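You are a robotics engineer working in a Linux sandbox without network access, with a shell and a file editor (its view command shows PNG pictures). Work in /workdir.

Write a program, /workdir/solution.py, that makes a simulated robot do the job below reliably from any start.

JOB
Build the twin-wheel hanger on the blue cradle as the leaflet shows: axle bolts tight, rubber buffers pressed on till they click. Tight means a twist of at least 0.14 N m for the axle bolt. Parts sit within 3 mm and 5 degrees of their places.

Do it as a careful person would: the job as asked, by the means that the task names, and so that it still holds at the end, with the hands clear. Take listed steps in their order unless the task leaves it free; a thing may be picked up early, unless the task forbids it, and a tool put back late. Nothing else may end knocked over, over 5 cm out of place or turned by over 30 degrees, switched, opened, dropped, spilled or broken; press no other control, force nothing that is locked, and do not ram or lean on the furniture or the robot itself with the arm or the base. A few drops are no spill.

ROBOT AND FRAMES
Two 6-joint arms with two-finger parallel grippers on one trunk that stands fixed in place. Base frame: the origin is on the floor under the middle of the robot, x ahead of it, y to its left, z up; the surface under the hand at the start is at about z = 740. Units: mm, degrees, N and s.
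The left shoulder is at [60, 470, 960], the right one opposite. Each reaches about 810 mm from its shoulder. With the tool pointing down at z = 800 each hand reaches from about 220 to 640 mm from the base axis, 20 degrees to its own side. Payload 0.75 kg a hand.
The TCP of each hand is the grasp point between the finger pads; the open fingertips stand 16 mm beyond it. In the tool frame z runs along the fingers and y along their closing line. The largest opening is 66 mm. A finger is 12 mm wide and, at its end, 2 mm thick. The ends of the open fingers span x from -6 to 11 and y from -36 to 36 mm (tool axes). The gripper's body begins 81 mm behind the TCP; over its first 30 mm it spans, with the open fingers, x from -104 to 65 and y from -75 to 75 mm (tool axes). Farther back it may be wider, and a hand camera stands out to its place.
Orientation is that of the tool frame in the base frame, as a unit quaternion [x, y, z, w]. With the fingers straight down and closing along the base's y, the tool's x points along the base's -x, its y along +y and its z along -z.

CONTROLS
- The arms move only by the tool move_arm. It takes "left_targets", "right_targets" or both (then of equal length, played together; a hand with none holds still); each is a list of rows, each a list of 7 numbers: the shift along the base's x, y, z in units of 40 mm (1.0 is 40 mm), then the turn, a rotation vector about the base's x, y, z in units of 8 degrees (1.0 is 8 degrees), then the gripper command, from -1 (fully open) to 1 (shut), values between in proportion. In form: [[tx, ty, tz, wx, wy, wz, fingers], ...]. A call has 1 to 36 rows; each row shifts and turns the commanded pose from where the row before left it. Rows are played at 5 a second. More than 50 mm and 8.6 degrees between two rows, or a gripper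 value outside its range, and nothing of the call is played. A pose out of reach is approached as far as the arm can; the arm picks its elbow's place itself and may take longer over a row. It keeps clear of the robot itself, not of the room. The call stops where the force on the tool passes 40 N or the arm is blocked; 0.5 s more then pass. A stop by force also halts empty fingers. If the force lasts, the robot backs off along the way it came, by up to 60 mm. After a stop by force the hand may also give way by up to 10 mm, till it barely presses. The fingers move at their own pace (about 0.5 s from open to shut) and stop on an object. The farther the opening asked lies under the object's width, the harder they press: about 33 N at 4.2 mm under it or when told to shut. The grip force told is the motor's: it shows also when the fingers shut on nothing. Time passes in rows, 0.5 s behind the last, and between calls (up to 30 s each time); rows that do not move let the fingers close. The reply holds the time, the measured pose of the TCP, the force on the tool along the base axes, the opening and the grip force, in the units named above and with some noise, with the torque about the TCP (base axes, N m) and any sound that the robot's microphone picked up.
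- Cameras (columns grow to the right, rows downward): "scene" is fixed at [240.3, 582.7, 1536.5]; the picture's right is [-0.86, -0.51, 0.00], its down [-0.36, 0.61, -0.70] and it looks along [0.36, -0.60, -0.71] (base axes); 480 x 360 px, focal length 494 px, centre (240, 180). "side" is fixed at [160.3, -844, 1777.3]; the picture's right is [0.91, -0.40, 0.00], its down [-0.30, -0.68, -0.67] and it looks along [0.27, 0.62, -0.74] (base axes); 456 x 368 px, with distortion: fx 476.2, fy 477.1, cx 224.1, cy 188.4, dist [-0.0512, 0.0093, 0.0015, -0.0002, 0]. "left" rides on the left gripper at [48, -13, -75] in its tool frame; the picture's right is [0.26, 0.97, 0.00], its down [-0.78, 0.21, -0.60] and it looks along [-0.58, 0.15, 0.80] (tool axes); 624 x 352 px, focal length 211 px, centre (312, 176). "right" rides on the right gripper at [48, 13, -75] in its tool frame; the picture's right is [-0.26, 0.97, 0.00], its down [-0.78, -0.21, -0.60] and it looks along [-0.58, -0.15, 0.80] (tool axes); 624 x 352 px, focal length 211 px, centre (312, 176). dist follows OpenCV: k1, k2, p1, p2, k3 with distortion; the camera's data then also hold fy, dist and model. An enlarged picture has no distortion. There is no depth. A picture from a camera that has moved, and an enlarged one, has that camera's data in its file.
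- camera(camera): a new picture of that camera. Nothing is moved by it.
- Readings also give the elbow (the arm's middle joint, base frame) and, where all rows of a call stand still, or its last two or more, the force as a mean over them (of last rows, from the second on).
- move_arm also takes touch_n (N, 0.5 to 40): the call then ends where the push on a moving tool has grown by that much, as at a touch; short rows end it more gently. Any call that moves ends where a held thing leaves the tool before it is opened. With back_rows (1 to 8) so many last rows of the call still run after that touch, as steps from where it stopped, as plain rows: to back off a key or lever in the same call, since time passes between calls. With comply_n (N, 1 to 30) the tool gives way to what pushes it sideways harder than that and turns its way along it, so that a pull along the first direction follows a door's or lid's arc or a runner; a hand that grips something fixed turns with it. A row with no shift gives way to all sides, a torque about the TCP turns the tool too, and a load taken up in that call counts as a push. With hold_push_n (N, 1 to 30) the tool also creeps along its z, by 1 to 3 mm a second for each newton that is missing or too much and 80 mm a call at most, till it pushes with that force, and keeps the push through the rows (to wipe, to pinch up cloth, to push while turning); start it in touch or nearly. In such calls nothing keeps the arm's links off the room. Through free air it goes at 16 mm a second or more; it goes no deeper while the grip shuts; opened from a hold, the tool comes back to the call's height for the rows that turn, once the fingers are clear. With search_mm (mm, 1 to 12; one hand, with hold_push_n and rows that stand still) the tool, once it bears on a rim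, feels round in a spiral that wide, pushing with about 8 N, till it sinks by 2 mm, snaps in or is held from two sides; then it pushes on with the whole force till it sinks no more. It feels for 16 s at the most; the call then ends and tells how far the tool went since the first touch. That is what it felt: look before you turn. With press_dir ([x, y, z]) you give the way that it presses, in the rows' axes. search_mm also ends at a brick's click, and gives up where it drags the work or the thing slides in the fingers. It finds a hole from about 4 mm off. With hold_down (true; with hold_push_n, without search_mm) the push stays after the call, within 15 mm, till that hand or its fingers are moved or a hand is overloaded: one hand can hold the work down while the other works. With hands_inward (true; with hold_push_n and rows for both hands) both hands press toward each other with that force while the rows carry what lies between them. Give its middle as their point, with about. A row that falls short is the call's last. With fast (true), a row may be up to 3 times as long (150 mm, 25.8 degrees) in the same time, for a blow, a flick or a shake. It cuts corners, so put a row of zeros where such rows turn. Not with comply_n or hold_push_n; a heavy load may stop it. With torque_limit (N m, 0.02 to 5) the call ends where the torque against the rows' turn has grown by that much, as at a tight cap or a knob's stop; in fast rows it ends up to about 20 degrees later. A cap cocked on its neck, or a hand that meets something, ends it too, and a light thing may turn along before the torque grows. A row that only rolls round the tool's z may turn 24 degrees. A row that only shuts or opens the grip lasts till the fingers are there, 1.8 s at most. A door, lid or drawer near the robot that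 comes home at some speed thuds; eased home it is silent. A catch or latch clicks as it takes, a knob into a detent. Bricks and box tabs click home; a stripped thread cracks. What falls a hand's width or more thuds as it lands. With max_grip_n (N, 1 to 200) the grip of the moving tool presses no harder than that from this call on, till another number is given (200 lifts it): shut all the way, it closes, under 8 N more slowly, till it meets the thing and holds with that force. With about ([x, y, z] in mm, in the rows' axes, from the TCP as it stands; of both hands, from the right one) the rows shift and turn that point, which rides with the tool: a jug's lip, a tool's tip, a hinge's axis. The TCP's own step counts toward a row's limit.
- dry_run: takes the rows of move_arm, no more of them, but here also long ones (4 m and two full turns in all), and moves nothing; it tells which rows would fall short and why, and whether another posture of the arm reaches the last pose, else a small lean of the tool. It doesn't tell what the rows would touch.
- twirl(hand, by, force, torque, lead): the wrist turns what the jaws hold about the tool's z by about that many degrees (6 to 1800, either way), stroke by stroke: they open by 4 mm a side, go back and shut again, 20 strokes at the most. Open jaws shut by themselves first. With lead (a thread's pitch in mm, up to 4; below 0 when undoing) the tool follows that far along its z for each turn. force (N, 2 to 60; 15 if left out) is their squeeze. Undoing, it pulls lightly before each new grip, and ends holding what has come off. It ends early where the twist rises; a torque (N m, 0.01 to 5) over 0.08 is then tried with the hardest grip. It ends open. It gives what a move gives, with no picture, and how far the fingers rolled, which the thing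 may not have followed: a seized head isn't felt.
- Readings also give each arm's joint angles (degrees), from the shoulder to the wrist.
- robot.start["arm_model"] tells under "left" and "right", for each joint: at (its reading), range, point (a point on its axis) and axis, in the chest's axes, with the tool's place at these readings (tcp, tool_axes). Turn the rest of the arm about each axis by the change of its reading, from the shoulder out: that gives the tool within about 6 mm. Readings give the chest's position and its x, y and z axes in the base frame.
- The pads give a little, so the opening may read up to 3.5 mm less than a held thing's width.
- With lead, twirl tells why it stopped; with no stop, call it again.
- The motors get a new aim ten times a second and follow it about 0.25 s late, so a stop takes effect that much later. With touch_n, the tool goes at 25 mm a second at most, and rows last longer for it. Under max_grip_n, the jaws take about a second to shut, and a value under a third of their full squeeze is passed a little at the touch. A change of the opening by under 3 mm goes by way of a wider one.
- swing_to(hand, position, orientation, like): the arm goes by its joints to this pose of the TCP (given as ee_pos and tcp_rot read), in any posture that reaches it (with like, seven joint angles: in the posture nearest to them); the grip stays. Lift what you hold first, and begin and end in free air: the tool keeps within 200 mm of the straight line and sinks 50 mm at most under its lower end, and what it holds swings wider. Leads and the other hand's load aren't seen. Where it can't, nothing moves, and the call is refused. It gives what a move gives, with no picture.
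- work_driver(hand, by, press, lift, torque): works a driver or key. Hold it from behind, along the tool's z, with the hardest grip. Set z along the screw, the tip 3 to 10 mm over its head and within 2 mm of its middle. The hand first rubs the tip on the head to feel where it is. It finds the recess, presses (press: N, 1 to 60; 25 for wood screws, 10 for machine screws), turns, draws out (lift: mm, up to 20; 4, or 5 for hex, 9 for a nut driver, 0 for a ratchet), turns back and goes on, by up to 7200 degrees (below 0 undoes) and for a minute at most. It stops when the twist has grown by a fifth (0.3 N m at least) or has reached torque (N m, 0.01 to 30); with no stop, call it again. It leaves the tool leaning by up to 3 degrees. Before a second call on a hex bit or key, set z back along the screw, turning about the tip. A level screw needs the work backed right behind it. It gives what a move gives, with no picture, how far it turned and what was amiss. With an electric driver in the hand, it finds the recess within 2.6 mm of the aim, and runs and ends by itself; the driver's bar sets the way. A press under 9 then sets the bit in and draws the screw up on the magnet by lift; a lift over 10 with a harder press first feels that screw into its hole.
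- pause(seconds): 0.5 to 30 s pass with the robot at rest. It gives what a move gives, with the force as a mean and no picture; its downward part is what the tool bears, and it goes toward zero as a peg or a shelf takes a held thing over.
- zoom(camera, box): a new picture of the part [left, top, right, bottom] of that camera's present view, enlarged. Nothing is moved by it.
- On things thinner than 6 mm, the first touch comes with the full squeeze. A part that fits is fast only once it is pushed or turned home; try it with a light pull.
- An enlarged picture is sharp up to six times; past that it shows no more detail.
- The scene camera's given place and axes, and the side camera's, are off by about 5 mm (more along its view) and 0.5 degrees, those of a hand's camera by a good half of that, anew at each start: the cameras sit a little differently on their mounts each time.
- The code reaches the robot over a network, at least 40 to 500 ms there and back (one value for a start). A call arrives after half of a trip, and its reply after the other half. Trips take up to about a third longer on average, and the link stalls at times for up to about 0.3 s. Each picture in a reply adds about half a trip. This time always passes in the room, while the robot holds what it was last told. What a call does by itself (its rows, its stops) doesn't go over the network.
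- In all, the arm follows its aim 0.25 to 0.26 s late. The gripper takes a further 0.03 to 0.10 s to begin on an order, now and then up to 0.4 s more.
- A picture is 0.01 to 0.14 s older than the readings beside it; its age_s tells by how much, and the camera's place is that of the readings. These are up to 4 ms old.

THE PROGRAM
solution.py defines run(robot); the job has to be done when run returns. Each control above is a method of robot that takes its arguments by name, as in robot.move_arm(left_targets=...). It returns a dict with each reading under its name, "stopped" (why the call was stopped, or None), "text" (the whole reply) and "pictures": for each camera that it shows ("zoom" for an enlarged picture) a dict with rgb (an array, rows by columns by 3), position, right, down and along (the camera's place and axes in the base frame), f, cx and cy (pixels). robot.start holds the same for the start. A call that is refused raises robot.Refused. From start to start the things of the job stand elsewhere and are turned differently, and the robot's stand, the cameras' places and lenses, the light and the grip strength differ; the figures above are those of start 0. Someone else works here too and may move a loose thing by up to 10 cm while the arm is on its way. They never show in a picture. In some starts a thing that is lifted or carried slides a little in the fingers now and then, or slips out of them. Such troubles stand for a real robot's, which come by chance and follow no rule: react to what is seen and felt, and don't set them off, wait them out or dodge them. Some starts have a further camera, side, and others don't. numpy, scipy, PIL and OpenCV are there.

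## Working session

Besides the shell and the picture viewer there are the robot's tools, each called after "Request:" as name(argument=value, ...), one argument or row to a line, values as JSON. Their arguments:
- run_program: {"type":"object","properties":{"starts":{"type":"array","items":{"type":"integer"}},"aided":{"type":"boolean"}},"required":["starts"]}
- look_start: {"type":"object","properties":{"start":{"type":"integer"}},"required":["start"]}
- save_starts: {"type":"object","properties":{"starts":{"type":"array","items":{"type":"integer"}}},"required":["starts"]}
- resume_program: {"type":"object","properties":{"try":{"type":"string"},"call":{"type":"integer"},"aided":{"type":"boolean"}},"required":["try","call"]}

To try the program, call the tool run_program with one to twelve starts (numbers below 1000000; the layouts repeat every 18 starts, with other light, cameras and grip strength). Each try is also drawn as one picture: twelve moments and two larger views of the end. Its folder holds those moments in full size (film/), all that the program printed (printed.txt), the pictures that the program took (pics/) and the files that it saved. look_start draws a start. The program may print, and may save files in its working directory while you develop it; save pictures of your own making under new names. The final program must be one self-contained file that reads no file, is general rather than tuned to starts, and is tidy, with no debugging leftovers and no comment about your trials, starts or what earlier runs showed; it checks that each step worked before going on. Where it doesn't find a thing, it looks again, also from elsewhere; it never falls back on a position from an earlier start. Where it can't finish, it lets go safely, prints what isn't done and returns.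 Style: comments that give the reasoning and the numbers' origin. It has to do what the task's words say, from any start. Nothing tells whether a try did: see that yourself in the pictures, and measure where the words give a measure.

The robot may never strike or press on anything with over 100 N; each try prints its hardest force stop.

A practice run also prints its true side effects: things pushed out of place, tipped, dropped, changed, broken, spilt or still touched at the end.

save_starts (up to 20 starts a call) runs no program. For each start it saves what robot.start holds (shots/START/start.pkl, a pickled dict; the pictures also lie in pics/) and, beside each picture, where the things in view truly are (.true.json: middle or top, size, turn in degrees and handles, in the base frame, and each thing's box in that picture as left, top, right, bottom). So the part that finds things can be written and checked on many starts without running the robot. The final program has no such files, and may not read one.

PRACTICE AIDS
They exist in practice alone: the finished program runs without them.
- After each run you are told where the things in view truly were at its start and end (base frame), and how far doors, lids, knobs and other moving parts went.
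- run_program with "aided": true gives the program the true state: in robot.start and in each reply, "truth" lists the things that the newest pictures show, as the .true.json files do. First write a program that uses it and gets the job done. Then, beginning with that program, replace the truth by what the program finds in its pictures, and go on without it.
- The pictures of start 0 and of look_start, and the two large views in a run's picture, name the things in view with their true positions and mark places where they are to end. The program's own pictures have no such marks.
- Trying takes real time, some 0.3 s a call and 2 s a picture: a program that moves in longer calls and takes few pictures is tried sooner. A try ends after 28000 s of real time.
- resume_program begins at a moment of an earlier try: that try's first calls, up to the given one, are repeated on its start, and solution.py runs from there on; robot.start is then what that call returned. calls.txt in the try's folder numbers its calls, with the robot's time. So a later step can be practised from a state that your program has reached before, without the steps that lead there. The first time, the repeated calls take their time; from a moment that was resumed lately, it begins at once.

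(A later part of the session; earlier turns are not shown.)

View /workdir/dev/m.png

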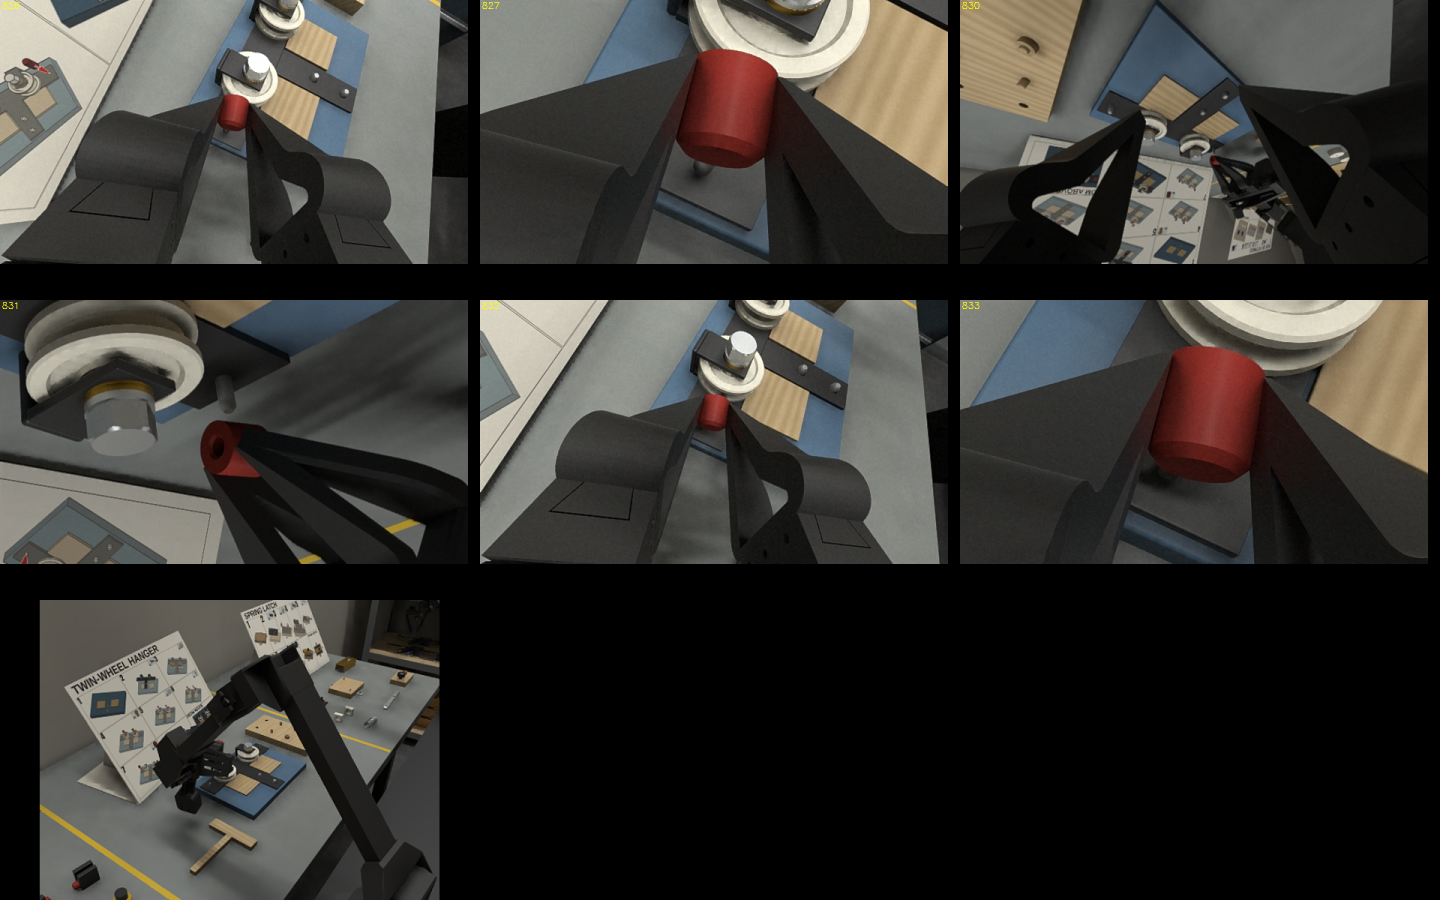

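```bash
cd /workdir && cat src/i_hands.py
```

```text
# ----------------------------------------------------------------------------------------------
# Handling: measuring from close by, picking up and setting down
# ----------------------------------------------------------------------------------------------

WEIGHT = dict(frame=4.7, wheel=0.4, bush=0.15, washer=0.05, bolt=0.35, buffer=0.05)     # N, from their sizes
HARDEST, EMPTY = 200, 3.0       # the squeeze that lifts the limit, and the opening under which nothing is held
SQUEEZE = dict(frame=HARDEST, wheel=15, bush=25, washer=12, bolt=25, buffer=15)         # N
PIVOT = np.array([np.mean(PINS), 0, 0])     # on the cradle; the frame has some 2 degrees of play about it


class Hands(Bench):
    # ---- measuring ----

    def sight(self, arm, spot, hiding=()):
        """A view, with the arm measured against the cradle and the hanger as far as they are in it."""
        view = arm.look(spot)
        start = view.T = arm.model(view.q) @ arm.mount
        arm.believe(view, arm.camera_doubt(view.q))
        before = [thing.T for thing in self.built]
        camera = Freedom([view, arm.part] if arm.part else view, arm.camera_doubt(view.q))
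        play = [Freedom(self.built, [0.3, 0.3, 0, 0, 0, 1], self.cradle.T @ pose(PIVOT))] if self.built else []
        found = fit(view, [self.cradle, *self.built[:1]], [camera, *play], [*self.known, *hiding]).values()
        count = sum(n for _, n in found)
        if count < 60 or sum(share * n for share, n in found) < FOUND * count:
            view.T, camera.doubt = start, arm.camera_doubt(view.q)
            for thing, T in zip(self.built, before):
                thing.T = T
        view.doubt = camera.doubt + np.diag([0.3] * 3 + [0.1] * 3) ** 2
        arm.believe(view, view.doubt)
        return view

    def step_back(self, arm):
        arm.follow(arm.line(pose([-12, 12 * SIDES[arm.side], 20]) @ arm.T), 15)

    def locate(self, arm, thing, seat=None):
        """Measures a thing from close by, and if need be from a little higher, where it glints differently.
        If it isn't about where it was, it has to be looked for anew."""
        lying = 45 < angle(thing.T[:3, 2], UP) < 135
        for again in (False, True):
            if again:
                self.step_back(arm)
            view = self.sight(arm, (thing.middle, thing.radius + 10))
            start, was, options = view.T, seat() if seat else thing.T, []
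            for wider in (1, 2.5):
                view.T, thing.T = start, was
                rest = [3, 4, 4] if wider > 1 and (thing.name != 'bolt' or thing.fallen) else [0.5] * 3     # it may lie on other things
                sigma = wider * np.r_[3, 3, 2, 2, 2, 2] if thing is self.frame else [2.5 * wider, 2.5 * wider, *rest, 5 * wider * lying]
                share, count = fit(view, [thing], [Freedom(thing, sigma, pose(thing.middle)), Freedom(view, view.doubt)], self.known)[thing]
                if count > 25 and (thing is self.frame or has_colour(view, thing, self.known)):
                    options.append((share - 0.13 * (wider > 1 and thing.name == 'bolt') - 0.05 * (wider > 1), thing.T, view.T))
                    if share > (0.6 if thing.name in ('frame', 'bolt') else 0.8):
                        break
            if not seat and thing is not self.frame and thing.fallen and not any(option[0] > 0.8 for option in options):
                view.T = start      # from afar, one pose is easily taken for another
                score, T = self.best_pose(view, app(was, thing.centre), thing)
                if score > 0.7:
                    options.append((score - 0.1, T, start))
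            share, thing.T, view.T = max(options, key=lambda option: option[0], default=(0, was, start))
            if share > (0.45 if thing.name == 'bolt' else 0.58):
                arm.believe(view, view.doubt)
                return view
            thing.T, view.T = was, start
        self.forget(thing)
        if isinstance(thing, Part):
            self.scan(arm, view, [thing.name])
            self.mistaken.append(self.lost_at)
        raise Trouble(f'the {thing.name} is not where it was expected')

    def post_watcher(self, arm, place):
        """Takes the other hand to where it sees a place from the side, past this hand's body. The robot halts
        an arm whose middle line comes within some 115 mm of the other's, so they keep well apart."""
        other, options = self.arms[1 - self.arms.index(arm)], []
        for turn, distance in product((0, 15, -15, 30, -30, 45, -45), (235, 280)):
            azimuth = heading(place - other.shoulder) + turn
            T = pose([*place[:2], BENCH + 125], rz(azimuth)) @ pose([-distance, 0, 0], tool_axes(0, 20))
            sight = app(inv(arm.T), np.linspace(place, app(T, other.mount[:3, 3]), 60))
            past = np.maximum(BODY[0] - sight, sight - BODY[1]).max(1).min()
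            apart = norm(other.links(other.joints(T))[:, None] - arm.links(arm.q), axis=-1).min()
            if strain(other, T) < np.inf:
                options.append((max(175 - apart, 0) / 5 + max(8 - past, 0) / 3 + abs(turn) / 20 + distance / 45, T))
        if options:
            self.travel(other, min(options, key=lambda option: option[0])[1], FULLY_OPEN)
            return other

    def measure_hold(self, arm, spot, watcher=None):
        """Measures the arm and how the thing sits in its fingers; gives the views. The thing turns most easily
        about their closing line, and may have slid."""
        self.check_grip(arm)
        part, views = arm.part, [self.sight(watcher, spot, make_fingers(arm.width, arm.T))] if watcher else []
        views.append(self.sight(arm, spot))
        options, watched_from = [], views[0].T
        if part.name == 'bolt' and abs(arm.in_hand[1, 2]) < 0.5:      # the opening tells if flats or corners face the fingers
            arm.in_hand = arm.in_hand @ pose(R=rz(heading(arm.in_hand[1, :2]) - 90 * (arm.width > 19.6)))
        pads = arm.T @ pose(TIP - [0, 0, 4])
        for slid, turned in [(1, 0), (3.5, 0)] + [(2, turned) for turned in (15, -15, 30, -30) if watcher]:
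            part.T, views[0].T = pads @ pose(R=ry(turned)) @ inv(pads) @ arm.T @ arm.in_hand, watched_from
            freedom = Freedom(part, [1.5 * slid, 0.6, 1.5 * slid, 1.5 * slid, 3 * slid, 1.5 * slid], pads)
            share, count = fit(views, [part], [freedom] + [Freedom(view, view.doubt) for view in views[:-1]],
                               self.known + make_fingers(arm.width, arm.T))[part]
            options.append(((share - 0.08 * (slid > 1)) * (count > 15), part.T))
            if options[-1][0] > 0.78:
                break
        share, T = max(options, key=lambda option: option[0])
        seen = share > (0.4 if part.name in ('bolt', 'washer') else 0.6)        # bright metal has faint edges
        if seen:
            arm.in_hand = inv(arm.T) @ T
        arm.carry_along()
        if not seen:
            raise Trouble(f'the {part.name} is not to be seen in the hand')
        return views

    # ---- picking up ----

    def descend(self, arm, goal, opening, over=6.0):
        """From the height of a look, takes the open fingers down round a thing; the last stretch goes by feel.
        Tells how far they stay short."""
        arm.follow(arm.line(raised(goal, over + 1), raised(goal, HOVER)), 10, opening, fingers_first=True)
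        arm.settle(raised(goal, over), TIP, 1.0, 3)
        return arm.lower(goal, TIP, 2.0, 10)

    @contextmanager
    def risking(self, tool):
        """If what is done within goes wrong, this tool pose is shunned from then on."""
        self.failed.append(tool)
        yield
        self.failed.pop()

    def take_hold(self, arm, thing, in_hand):
        arm.part, arm.in_hand, thing.held = thing, in_hand, True
        arm.load, arm.source, arm.troubles = WEIGHT[thing.name], thing.T, 0

    def pick(self, arm, key, thing):
        """Grips a thing where it lies. If a look from close by shows it elsewhere, the hand goes there and looks again."""
        self.use(arm)
        over = None
        for _ in range(3):
            room = self.room(thing)
            room.favourite = over
            way = room.reaches([arm], thing, thing.T, [(arm, key)]).get((arm, key))
            if not way:
                raise Trouble(f'the {thing.name} is out of reach')
            _, goal, opening, width = way
            if over is not None and (abs(pose_error(goal, over)) < 10).all():
                break
            over = goal
            with self.risking(goal):
                self.travel(arm, raised(goal, HOVER), FULLY_OPEN)
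            self.locate(arm, thing)
        with self.risking(goal):
            if self.descend(arm, goal, opening) > 5:        # a fingertip may have landed on it
                self.rise(arm)
                note('wider')
                if self.descend(arm, goal, min(opening + 8, FULLY_OPEN)) > 5.5:
                    raise Trouble(f'the fingers do not get down round the {thing.name}')
            note('short', round(arm.T[2, 3] - goal[2, 3], 1))
            arm.set_fingers(0, max_grip_n=SQUEEZE[thing.name])
            if not width - 5.5 < arm.width < width + 2:
                raise Trouble(f'the grip on the {thing.name} failed')
        # The closing fingers push the thing to the middle between them, and turn it square to them.
        hold = inv(arm.T) @ thing.T
        if thing is self.frame:
            square, point = turn_onto(hold[:3, 1] * np.sign(hold[1, 1]), [0, 1, 0]), FORK_GRIP * [1, key[1][0], 1]
        elif key[1] == 'pinch':
            square, point = turn_onto(hold[:3, 2] * np.sign(hold[1, 2]), [0, 1, 0]), PINCHES[thing.name][0] * UP
        else:
            square, point = turn_onto(hold[:3, 2], hold[:3, 2] * [1, 0, 1]), (SHANKS[thing.name][0] if key[1] == 'shank' else thing.grip) * UP
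        point = app(hold, point)
        self.take_hold(arm, thing, pose([0, -point[1], 0]) @ about(point, square) @ hold)

    def stages(self, thing):
        """Free places on the cradle where a thing can be set down for a new grip, each 2 mm over its floor."""
        if thing is self.frame:     # on both pads, with its tail beside the pins
            places = [pose([17, 55 * side, PLATE]) for side in (1, -1)]
        elif thing.name == 'wheel':
            places = [pose([-10, 50 * side, PLATE]) for side in (1, -1)]
        else:
            ways = [(0, 0)] if thing.name != 'bolt' else []
            if thing.name == 'bolt' or angle(thing.T[:3, 2], UP) > 45:       # what lies badly is first laid down better
                ways += [(tilt, yaw) for tilt in thing.rests if 0 < tilt < 180 for yaw in range(0, 360, 45)]
            if not thing.at_rest(thing.T):      # what leans on something may be set down as it is, to topple
                ways += [(angle(thing.T[:3, 2], UP), yaw) for yaw in range(0, 360, 45)]
            places = [pose([-65, 65 * side, 0]) @ thing.resting(*way) for side in (1, -1) for way in ways]
        places = [raised(self.cradle.T @ place, CRADLE_TOP + 2) for place in places]
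        if thing is self.frame:     # its crossbar juts out, level with the top of the board: to the left, if that is free
            room = Room([self.board, *self.loose], np.inf)
            return [max(places, key=lambda T: room.gap(app(T, thing.underside)) > 3)]
        return [T for T in places if all(norm(app(T, thing.centre) - part.middle) > 50 for part in self.loose if part is not thing)]

    def plan(self, thing, seat, stages):
        """The arm and grip that take a thing to its seat. Where no one grip serves well at both ends, they take
        it to a stage instead. Costs up to 7 are easy; a stage costs 4."""
        here, there = (self.room(thing, T).reaches(self.arms, thing, T) for T in (thing.T, seat))
        best = *best_carry(here, there), None
        for stage in stages:
            if best[0] > 7 and (abs(pose_error(stage, thing.T)) > 15).any():
                between = self.room(thing).reaches(self.arms, thing, stage, {*here, *there})
                cost, arm, key = best_carry(here, between)
                cost += min(best_carry(between, there)[0], 25) + 4
                best = min(best, (cost, arm, key, stage), key=lambda plan: plan[0])
        return best

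    def fetch(self, thing, seat, may_lift=True):
        """Grips a thing so that it can be put on its seat; gives the arm."""
        for _ in range(4):
            if thing.held:
                return next(arm for arm in self.arms if arm.part is thing)
            cost, arm, key, stage = self.plan(thing, seat, self.stages(thing) if may_lift else [])
            note(thing.name, arm and arm.side[0], key, round(cost, 1), 'stage' * (stage is not None))
            if arm is None:     # it may not be there at all, or lie otherwise
                self.forget(thing)
                self.mistaken.append(self.lost_at)
                break
            self.pick(arm, key, thing)
            if stage is not None:
                self.set_down(arm, stage)
        raise Trouble(f'there is no way to grip the {thing.name}')

    # ---- carrying and setting down ----

    def check_grip(self, arm):
        if arm.width < EMPTY:
            raise Trouble(f'the {arm.part.name} has slipped from the fingers')

    def tool_for(self, arm, target, like):
        """The tool pose that gives the held thing this pose. A round part only needs its axis to be right."""
        R = target[:3, :3]
        if arm.part is not self.frame:
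            R = turn_onto((like @ arm.in_hand)[:3, 2], R[:, 2]) @ (like @ arm.in_hand)[:3, :3]
        return pose(target[:3, 3], R) @ inv(arm.in_hand)

    def easiest_hold(self, arm, target):
        """The cost and the tool pose of the easiest way to hold the thing in a pose; a round one may be spun."""
        poses = [target @ pose(R=rz(spin)) @ inv(arm.in_hand) for spin in ([0] if arm.part is self.frame else range(0, 360, 5))]
        room = self.room(arm.part, target)
        cost, goal, _ = room.easiest(arm, [(0, T) for T in poses], arm.width, arm.part)
        if goal is not None:
            return cost, goal
        # At need the fingertips may touch first, for they go by feel; the gripper's body has to stay clear.
        dearer = lambda T: 50 if room.gap(app(T, hand_points(arm.width)[1])) > 5 else np.inf
        return min(((strain(arm, T) + dearer(T), T) for T in poses), key=lambda option: option[0])

    def carry(self, arm, target, height, planned=None):
        """Takes the held thing to a height over a pose, holding it as is easiest in the planned pose."""
        cost, goal = self.easiest_hold(arm, target if planned is None else planned)
        if cost == np.inf:
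            raise Trouble(f'the {arm.part.name} is held so that it does not reach its place')
        goal = self.tool_for(arm, target, goal)
        self.use(arm)
        self.rise(arm, 25)      # slowly, for it may stand on a peg
        self.travel(arm, raised(goal, height))
        return goal

    def bring(self, arm, target, entry=0.0, planned=None, watched=False, beside=None):
        """Brings the held thing to 3 mm over a pose's entry, measured from close by; gives the tool pose at the
        target. That is a function, as it may be known better after each look. The hand's own camera can't tell
        a long part's tilt, so the other hand may watch; it also measures a loose part beside the target."""
        part = arm.part
        goal = self.carry(arm, target(), entry + HOVER, planned)
        self.measure_hold(arm, (part.middle - HOVER / 2 * UP, part.radius + HOVER / 2))
        watcher = None
        for look in range(4):
            goal = self.tool_for(arm, target(), goal)
            if not allowed(arm.joints(raised(goal, entry))):
                raise Trouble(f'the {part.name} has turned in the fingers')
            if look and (abs(pose_error(raised(goal, entry + 10), arm.T)) < [6, 6, 8, 5, 5, 5]).all():
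                break
            arm.follow(arm.line(raised(goal, entry + 10)), 8)
            watcher = watcher or watched and self.post_watcher(arm, part.p)
            views = self.measure_hold(arm, (part.middle - 8 * UP, part.radius + 12), watcher)
            if beside:
                scene = self.known + make_fingers(arm.width, arm.T)
                share, _ = fit(views, [beside], [Freedom(beside, [1.5, 1.5, 0.3, 0, 0, 0])], scene)[beside]
                note('beside', round(share, 2))
                if share < 0.42 or not all(has_colour(view, beside, scene) for view in views):
                    self.unseat(beside)
                    raise Trouble(f'the {beside.name} is out of its place')
        else:
            raise Trouble(f'the {part.name} does not keep still in the fingers')
        self.take_aim(arm, raised(goal, entry))
        return goal

    def take_aim(self, arm, goal):
        """Comes down in steps to 3 mm over a pose, so that no joint has to cross its band on the last stretch."""
        point = self.lead_point(arm)
        for height in (7, 4):
            arm.nudge(raised(goal, height), point)
        arm.settle(raised(goal, 3), point)

    def insert(self, arm, entry, *stages):
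        """Takes the tip of the held part into a hole; each stage is a tool pose to aim at and a depth under the entry.

        The arm jitters by more than the hole's play, so the tip may land on the rim. To feel about there for
        long would turn the part in the fingers: it is lifted and aimed anew instead. A tip that does not follow
        7 mm of command sideways is caught, and more would make it jump. Then it takes a new look."""
        point, width = self.lead_point(arm), arm.width
        for again in range(3):
            if again:
                top = raised(arm.T, 16)
                arm.follow([*arm.line(top), *arm.line(raised(stages[0][0], entry + 10), top)], 8)
                self.take_aim(arm, raised(stages[0][0], entry))
            free = arm.lead(point)
            caught = lambda: norm(arm.lead(point) - free) > 7
            for goal, depth in stages:
                left = arm.lower(raised(goal, entry - depth), point, 1.0, 6, patience=5, caught=caught)
            note('peck', arm.part.name, round(left, 1), pose_error(goal, arm.T, point)[:2], round(arm.width - width, 1), 'caught' if caught() else '')
            self.check_grip(arm)
            if abs(arm.width - width) > 0.7:
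                raise Trouble(f'the {arm.part.name} has moved in the fingers')
            if norm(pose_error(goal, arm.T, point)[:2]) > 3.5 or (left > 1.5 and caught()):
                break
            if left <= 1.5:
                return
        raise Trouble(f'the {arm.part.name} does not go into its hole')

    def lead_point(self, arm):
        """The point of the held thing that has to be most exact, in the tool's frame."""
        return app(arm.in_hand, PIVOT - [FRAME_SEAT[0, 3], 0, 0] if arm.part is self.frame else [0, 0, 0])

    def fingertip_height(self, arm, tool):
        return app(tool, hand_points(arm.width)[0])[:, 2].min()

    def let_go(self, arm, room=5.0):
        part, arm.part, arm.load = arm.part, None, 0.0
        if part:
            part.held = False
        arm.set_fingers(arm.width + 2 + 2 * room)

    def rise(self, arm, height=HOVER):
        arm.follow(arm.line(raised(arm.T, height)), 10)

    def set_down(self, arm, stage):
        """By feel; the next grip begins with a look anyway."""
        part = arm.part
        goal = self.carry(arm, stage, 10)
        self.check_grip(arm)
        arm.lower(raised(goal, -12), app(arm.in_hand, part.centre), 2.0, 8)
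        part.T = pose([*part.p[:2], stage[2, 3] - 2], stage[:3, :3])
        arm.part = None
        part.held = False
        self.let_go(arm)
        self.rise(arm)

    def put_away(self, arm):
        part = arm.part
        places = self.stages(part) + [raised(arm.source, 2)] * (part.name in ('wheel', 'bolt'))
        if not places:
            raise Trouble(f'there is no room to set the {part.name} down')
        self.set_down(arm, min(places, key=lambda place: self.easiest_hold(arm, place)[0]))

    def recover(self):
        """After trouble: makes each arm's command known again and takes its hand clear. A thing that is still
        held gets one more try with the same grip, and is then set down."""
        for arm in sorted(self.arms, key=lambda arm: arm.part is not None):
            try:
                arm.swing(arm.q)
            except arm.robot.Refused:       # next to the other arm or the trunk, only rows take it away
                arm.aim = arm.q
            part = arm.part
            if not part or arm.width < EMPTY:
                self.let_go(arm)
                if part:
                    self.forget(part)
            if arm.T[2, 3] < CARRY_HEIGHT + 30:
                self.rise(arm)
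            if not arm.part and any(other.part for other in self.arms):
                self.park(arm)
        for arm in self.arms:
            if arm.part:
                arm.troubles += 1
                if arm.troubles > 1:
                    self.failed.append(arm.source @ inv(arm.in_hand))
                    self.put_away(arm)
```

```bash
cd /workdir && cat src/g_plan.py && cat dev/off.py
```

```text
# ----------------------------------------------------------------------------------------------
# Choosing an arm and a grip. With the tool upright an arm doesn't reach the axles, so the tool leans.
# ----------------------------------------------------------------------------------------------

FORK_GRIP, FORK_WIDTH = np.array([-6.0, AXLE_Y, FORK_TOP - 2]), 26.0
TIP = np.array([np.mean(TIP_X), 0, TIP_Z])
ROOM = 7.0          # each finger's room at the side of a thing that it goes down to
SHANKS = dict(bolt=(22, 8), bush=(10, 14))      # where else these can be held, and their width there
# Where a lying part can be pinched by its two ends: the height, the width, and how far over its axis the
# fingertips end (for a bolt's head, just clear of the shank).
PINCHES = dict(bolt=(36, 11.5, 4.5), buffer=(9.5, 19, -4))
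UNSURE = dict(pinch=2, flat=4)      # the cost of grips that have little hold
HOVER = 35.0        # the height over a grip or a seat from which the hand looks
BODY = np.array([[-104, -75, -111], [65, 75, -81]])     # the box round the gripper's body, in the tool's frame
TRUNK = (190, 835)  # the front (x) and the top (z) of the robot's own body, as dry_run tells them


@lru_cache
def hand_points(opening):
    """Points on the fingers, and on the gripper's body and the wrist, in the tool's frame."""
    (z0, *tip), (z1, *root) = FINGER_WEDGE
    fingers = []
    for z in (16, 13, 10, 6, 2, -3, -9, -16, -24, -34, -46, -58):
        x0, x1, y0, y1 = np.add(tip, np.subtract(root, tip) * (z - z0) / (z1 - z0))
        fingers += [(x, s * (y + opening / 2), z) for x in np.linspace(x0, x1, 4) for y in (y0, y1) for s in (1, -1)]
    body = [*product(*map(np.linspace, *BODY, (8, 7, 2))), *product((-70, 70), (-45, 45), [-HAND])]
    return np.array(fingers), np.array(body)


def pad_point(lean, below):
    """The middle of the finger's level chord at the height below over its lowest corner, in the tool's frame."""
    lean = wrap(lean, 180)
    down = np.array([np.sin(lean * RAD), np.cos(lean * RAD)])
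    (z0, a0, b0, *_), (z1, a1, b1, *_) = FINGER_WEDGE
    corners = np.array([(a1, z1), (a0, z0), (b0, z0), (b1, z1)])
    depth = corners @ down - (corners @ down).max() + below
    ends = [p + (q - p) * d / (d - e) for p, q, d, e in zip(corners, corners[1:], depth, depth[1:]) if (d > 0) != (e > 0)]
    x, z = np.mean(ends, axis=0)
    return np.array([x, 0, z])


def grips(thing, T):
    """Ways to grip a thing that has this pose: a key, which is the same for grips that hold it alike, the
    width between the fingers, and tool poses, each with a cost for being askew."""
    tilt = angle(T[:3, 2], UP)
    lying = 45 < tilt < 135

    def placed(point, pad, turns, skews=(0,)):
        """A lying part swings round between the closing fingers, so they may come down on it askew."""
        turns = [(skew, rz(skew) @ T[:3, :3] @ R) for R in turns for skew in skews]
        return [((skew / 14) ** 2 + (R[2, 1] / 0.22) ** 2, pose(app(T, point) - R @ pad, R)) for skew, R in turns if R[2, 2] < -0.5]

    for lean in (lean for lean in range(-175, 180, 5) if abs(abs(lean) - tilt) < 60):       # against the thing's axis
        if not isinstance(thing, Part):
            for side, spin in product((1, -1), (0, 180)):
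                yield (lean, (side, spin)), FORK_WIDTH, placed(FORK_GRIP * [1, side, 1], pad_point(lean, 7), [tool_axes(spin, lean)])
        elif not lying:
            turns = [tool_axes(azimuth, lean) for azimuth in range(0, 360, 6)]
            yield (lean, 'top'), thing.width, placed(thing.grip * UP, pad_point(lean, thing.below), turns)
            if thing.name == 'washer':      # off its peg, the fingertips can't reach under it
                yield (lean, 'flat'), thing.width, placed(thing.grip * UP, pad_point(lean, 1.8), turns)
            if thing.name in SHANKS and tilt > 135:
                yield (lean, 'shank'), SHANKS[thing.name][1], placed(SHANKS[thing.name][0] * UP, TIP - [0, 0, 3], turns)
        else:
            turns = [tool_axes(heading(T[2, :2]) + side + roll, lean) for side in (0, 180) for roll in (0, 12, -12)]
            poses = placed(thing.grip * UP, TIP - [0, 0, 6], turns, (0, 15, -15))
            if thing.name == 'washer':      # it leans on something, so there may be room only for a corner of the fingertips
                poses += [(askew + 2, tool) for x in (3, -3) for askew, tool in placed(thing.grip * UP, TIP - [x, 0, 3], turns, (0, 15, -15))]
            yield (lean, 'top'), thing.width, poses
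            if thing.name in SHANKS:
                yield (lean, 'shank'), SHANKS[thing.name][1], placed(SHANKS[thing.name][0] * UP, TIP - [0, 0, 3], turns, (0, 20, -20))
    if thing.name in PINCHES and lying:
        height, width, over = PINCHES[thing.name]
        for side in (90, -90):
            turns = [T[:3, :3].T @ tool_axes(heading(T[:3, 2]) + side, lean) for lean in range(-55, 60, 5)]
            yield (side, 'pinch'), width, placed(height * UP, TIP + over * UP, turns, (0, 12, -12, 24, -24))


def tail_grip(lean):
    """The tool's pose on the frame for lifting it. The frame weighs 4.7 N and twists out of a weak grip anywhere
    but next to its centre of weight: at the root of the tail, with the fingers' steeper edges bearing on the
    crossbar and ending 2 mm under it."""
    R = tool_axes(180, -lean)
    return pose([-22, 0, -2] - R @ [TIP_X[1], 0, TIP_Z], R)


def head_grip(bolt, lean, azimuth):
    """The tool pose for turning a bolt that stands. The fingertips end 3 mm over the head's underside: clear
    of the washer, and so deep that each pad covers both corners of a flat."""
    R = tool_axes(azimuth, lean)
    return pose(app(bolt.T, (bolt.grip + 1) * UP) - R @ pad_point(lean, 3.5), R)


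def allowed(q):
    return (q > LOWEST).all() and (q < HIGHEST).all()


def trunk_gap(arm, X):
    return ((X - arm.shift)[:, [0, 2]] - TRUNK).max(1).min()


def strain(arm, T):
    """How awkward a tool pose is; infinite if it, or the one over it, is out of reach."""
    q = arm.joints(T)
    if not (allowed(q) and allowed(arm.joints(raised(T, 70)))):
        return np.inf
    if trunk_gap(arm, app(T, np.vstack(hand_points(FULLY_OPEN)))) < 22:
        return np.inf
    sight = angle(T[:3, :3] @ ([0, 0, 12] - arm.mount[:3, 3]), -UP)        # a flat view tells little about distance
    return ((max(66 - q[2], 0) / 13) ** 2 + (max(q[1] - 63, 0) / 4) ** 2 + (max(28 - q[4], 0) / 10) ** 2
            + (q[3] / 70) ** 2 + 0.5 * (q[5] / 160) ** 8 + (angle(T[:3, 2], -UP) / 35) ** 2 + (sight / 50) ** 4)


class Room:
    """What the hand has to keep clear of: the bench, the known things and the leaflet.

    The leaflet stands behind the cradle and behind every part, and leans back by 30 degrees or more."""

    def __init__(self, bodies, leaflet, failed=()):
        self.bodies, self.leaflet, self.failed = bodies, leaflet, failed
        self.sweep = np.zeros((1, 3))       # the shifts through which the hand comes to its pose
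        self.favourite = None               # the pose that the hand hovers over already

    def gap(self, X, without=None):
        near = [b.gap(X) for b in self.bodies if b is not without and b.T is not None and not b.held]
        height = X[:, 2] - BENCH
        return min(height.min(), ((self.leaflet - X[:, 0]) * np.cos(30 * RAD) + height * np.sin(30 * RAD)).min(), *near)

    def crowding(self, T, opening, thing):
        """A cost for a hand that comes close to other things, infinite if it meets them. A finger may seem
        only to graze a thin plate that blocks its way down. Where a grip has failed, something unknown may be in the way."""
        points = [np.vstack(app(T, X) + self.sweep[:, None]) for X in hand_points(opening)]
        fingers, body = (self.gap(X, thing) for X in points)
        if fingers < -2.1 or body < 5:
            return np.inf
        blocked = fingers < 3 and self.gap(np.vstack([points[0] + height * UP for height in (4, 7, 10)]), thing) < -0.5
        unknown = sum(2 * np.exp(-(norm(pose_error(T, other, TIP)) / 25) ** 2) for other in self.failed)
        return (max(2.5 - fingers, 0) / 2) ** 2 + (max(20 - body, 0) / 10) ** 2 + 12 * blocked + unknown

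    def easiest(self, arm, poses, width, thing, picking=False):
        """The best of some tool poses: its cost, the pose and the opening to go down with. Where one finger
        lacks room to pick a thing up, the other can still have more. They should not close round a stud as well."""
        best, fits = (np.inf, None, None), [(ROOM, 0, 0), (3, 0, 1.5)] + [(5, 0, 0.5), (6, 3, 0.9), (6, -3, 0.9)] * (picking and width < 30)
        if self.favourite is not None:
            poses = [(askew + 0.6 * (abs(pose_error(T, self.favourite)) > 10).any(), T) for askew, T in poses]
        for cost, T in sorted(((strain(arm, T) + askew, T) for askew, T in poses), key=lambda pair: pair[0]):
            if picking and cost < best[0] and self.gap(app(raised(T, 3), hand_points(width)[0]), thing) < -0.5:
                cost += 12
            for room, aside, dearer in fits:
                if cost + dearer < best[0]:
                    there, opening = T @ pose([0, aside, 0]), min(width + 2 * room, FULLY_OPEN)
                    best = min(best, (cost + dearer + self.crowding(there, opening, thing), there, opening), key=lambda option: option[0])
        return best

    def reaches(self, arms, thing, T, keys=None):
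        """For each arm and kind of grip that can hold the thing in this pose, the easiest way to."""
        found = {(arm, key): (*self.easiest(arm, poses, width, thing, T is thing.T), width)
                 for key, width, poses in grips(thing, T) for arm in arms if keys is None or (arm, key) in keys}
        return {key: way for key, way in found.items() if way[0] < np.inf}


def best_carry(here, there):
    """The cheapest grip that serves at both ends: its cost, arm and key."""
    return min(((here[k][0] + there[k][0] + UNSURE.get(k[1][1], 0), *k) for k in here if k in there),
               key=lambda carry: carry[0], default=(np.inf, None, None))
# offline: a Job restored from a mark of a run
exec(open('/workdir/dev/lib.py').read())
note=lambda *a:None; mark=lambda *a:None
def job_at(run,name):
    run=glob.glob(f'/workdir/runs/{run}')[0]; L=loadlog(run)
    m=[e for e in L if e['kind']=='mark' and e['name']==name][-1]; S=m['state']
    init=Arm.__init__; Arm.__init__=lambda s,r,side: s.__dict__.update(robot=r,part=None)
    class R: Refused=KeyError
    J=Job(R); Arm.__init__=init
    for a,d in zip(J.arms,S['arms']): a.__dict__.update(d)
    for b,T in zip((J.cradle,J.frame,J.board,J.rest),S['fixed']): b.T=T
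    def mk(d):
        if d['name']=='frame': return J.frame
        p=Part(d['name']); p.T=d['T']; return p
    J.loose=[mk(d) for d in S['loose']]; J.built=[mk(d) for d in S['built']]
    return J,L,run
```

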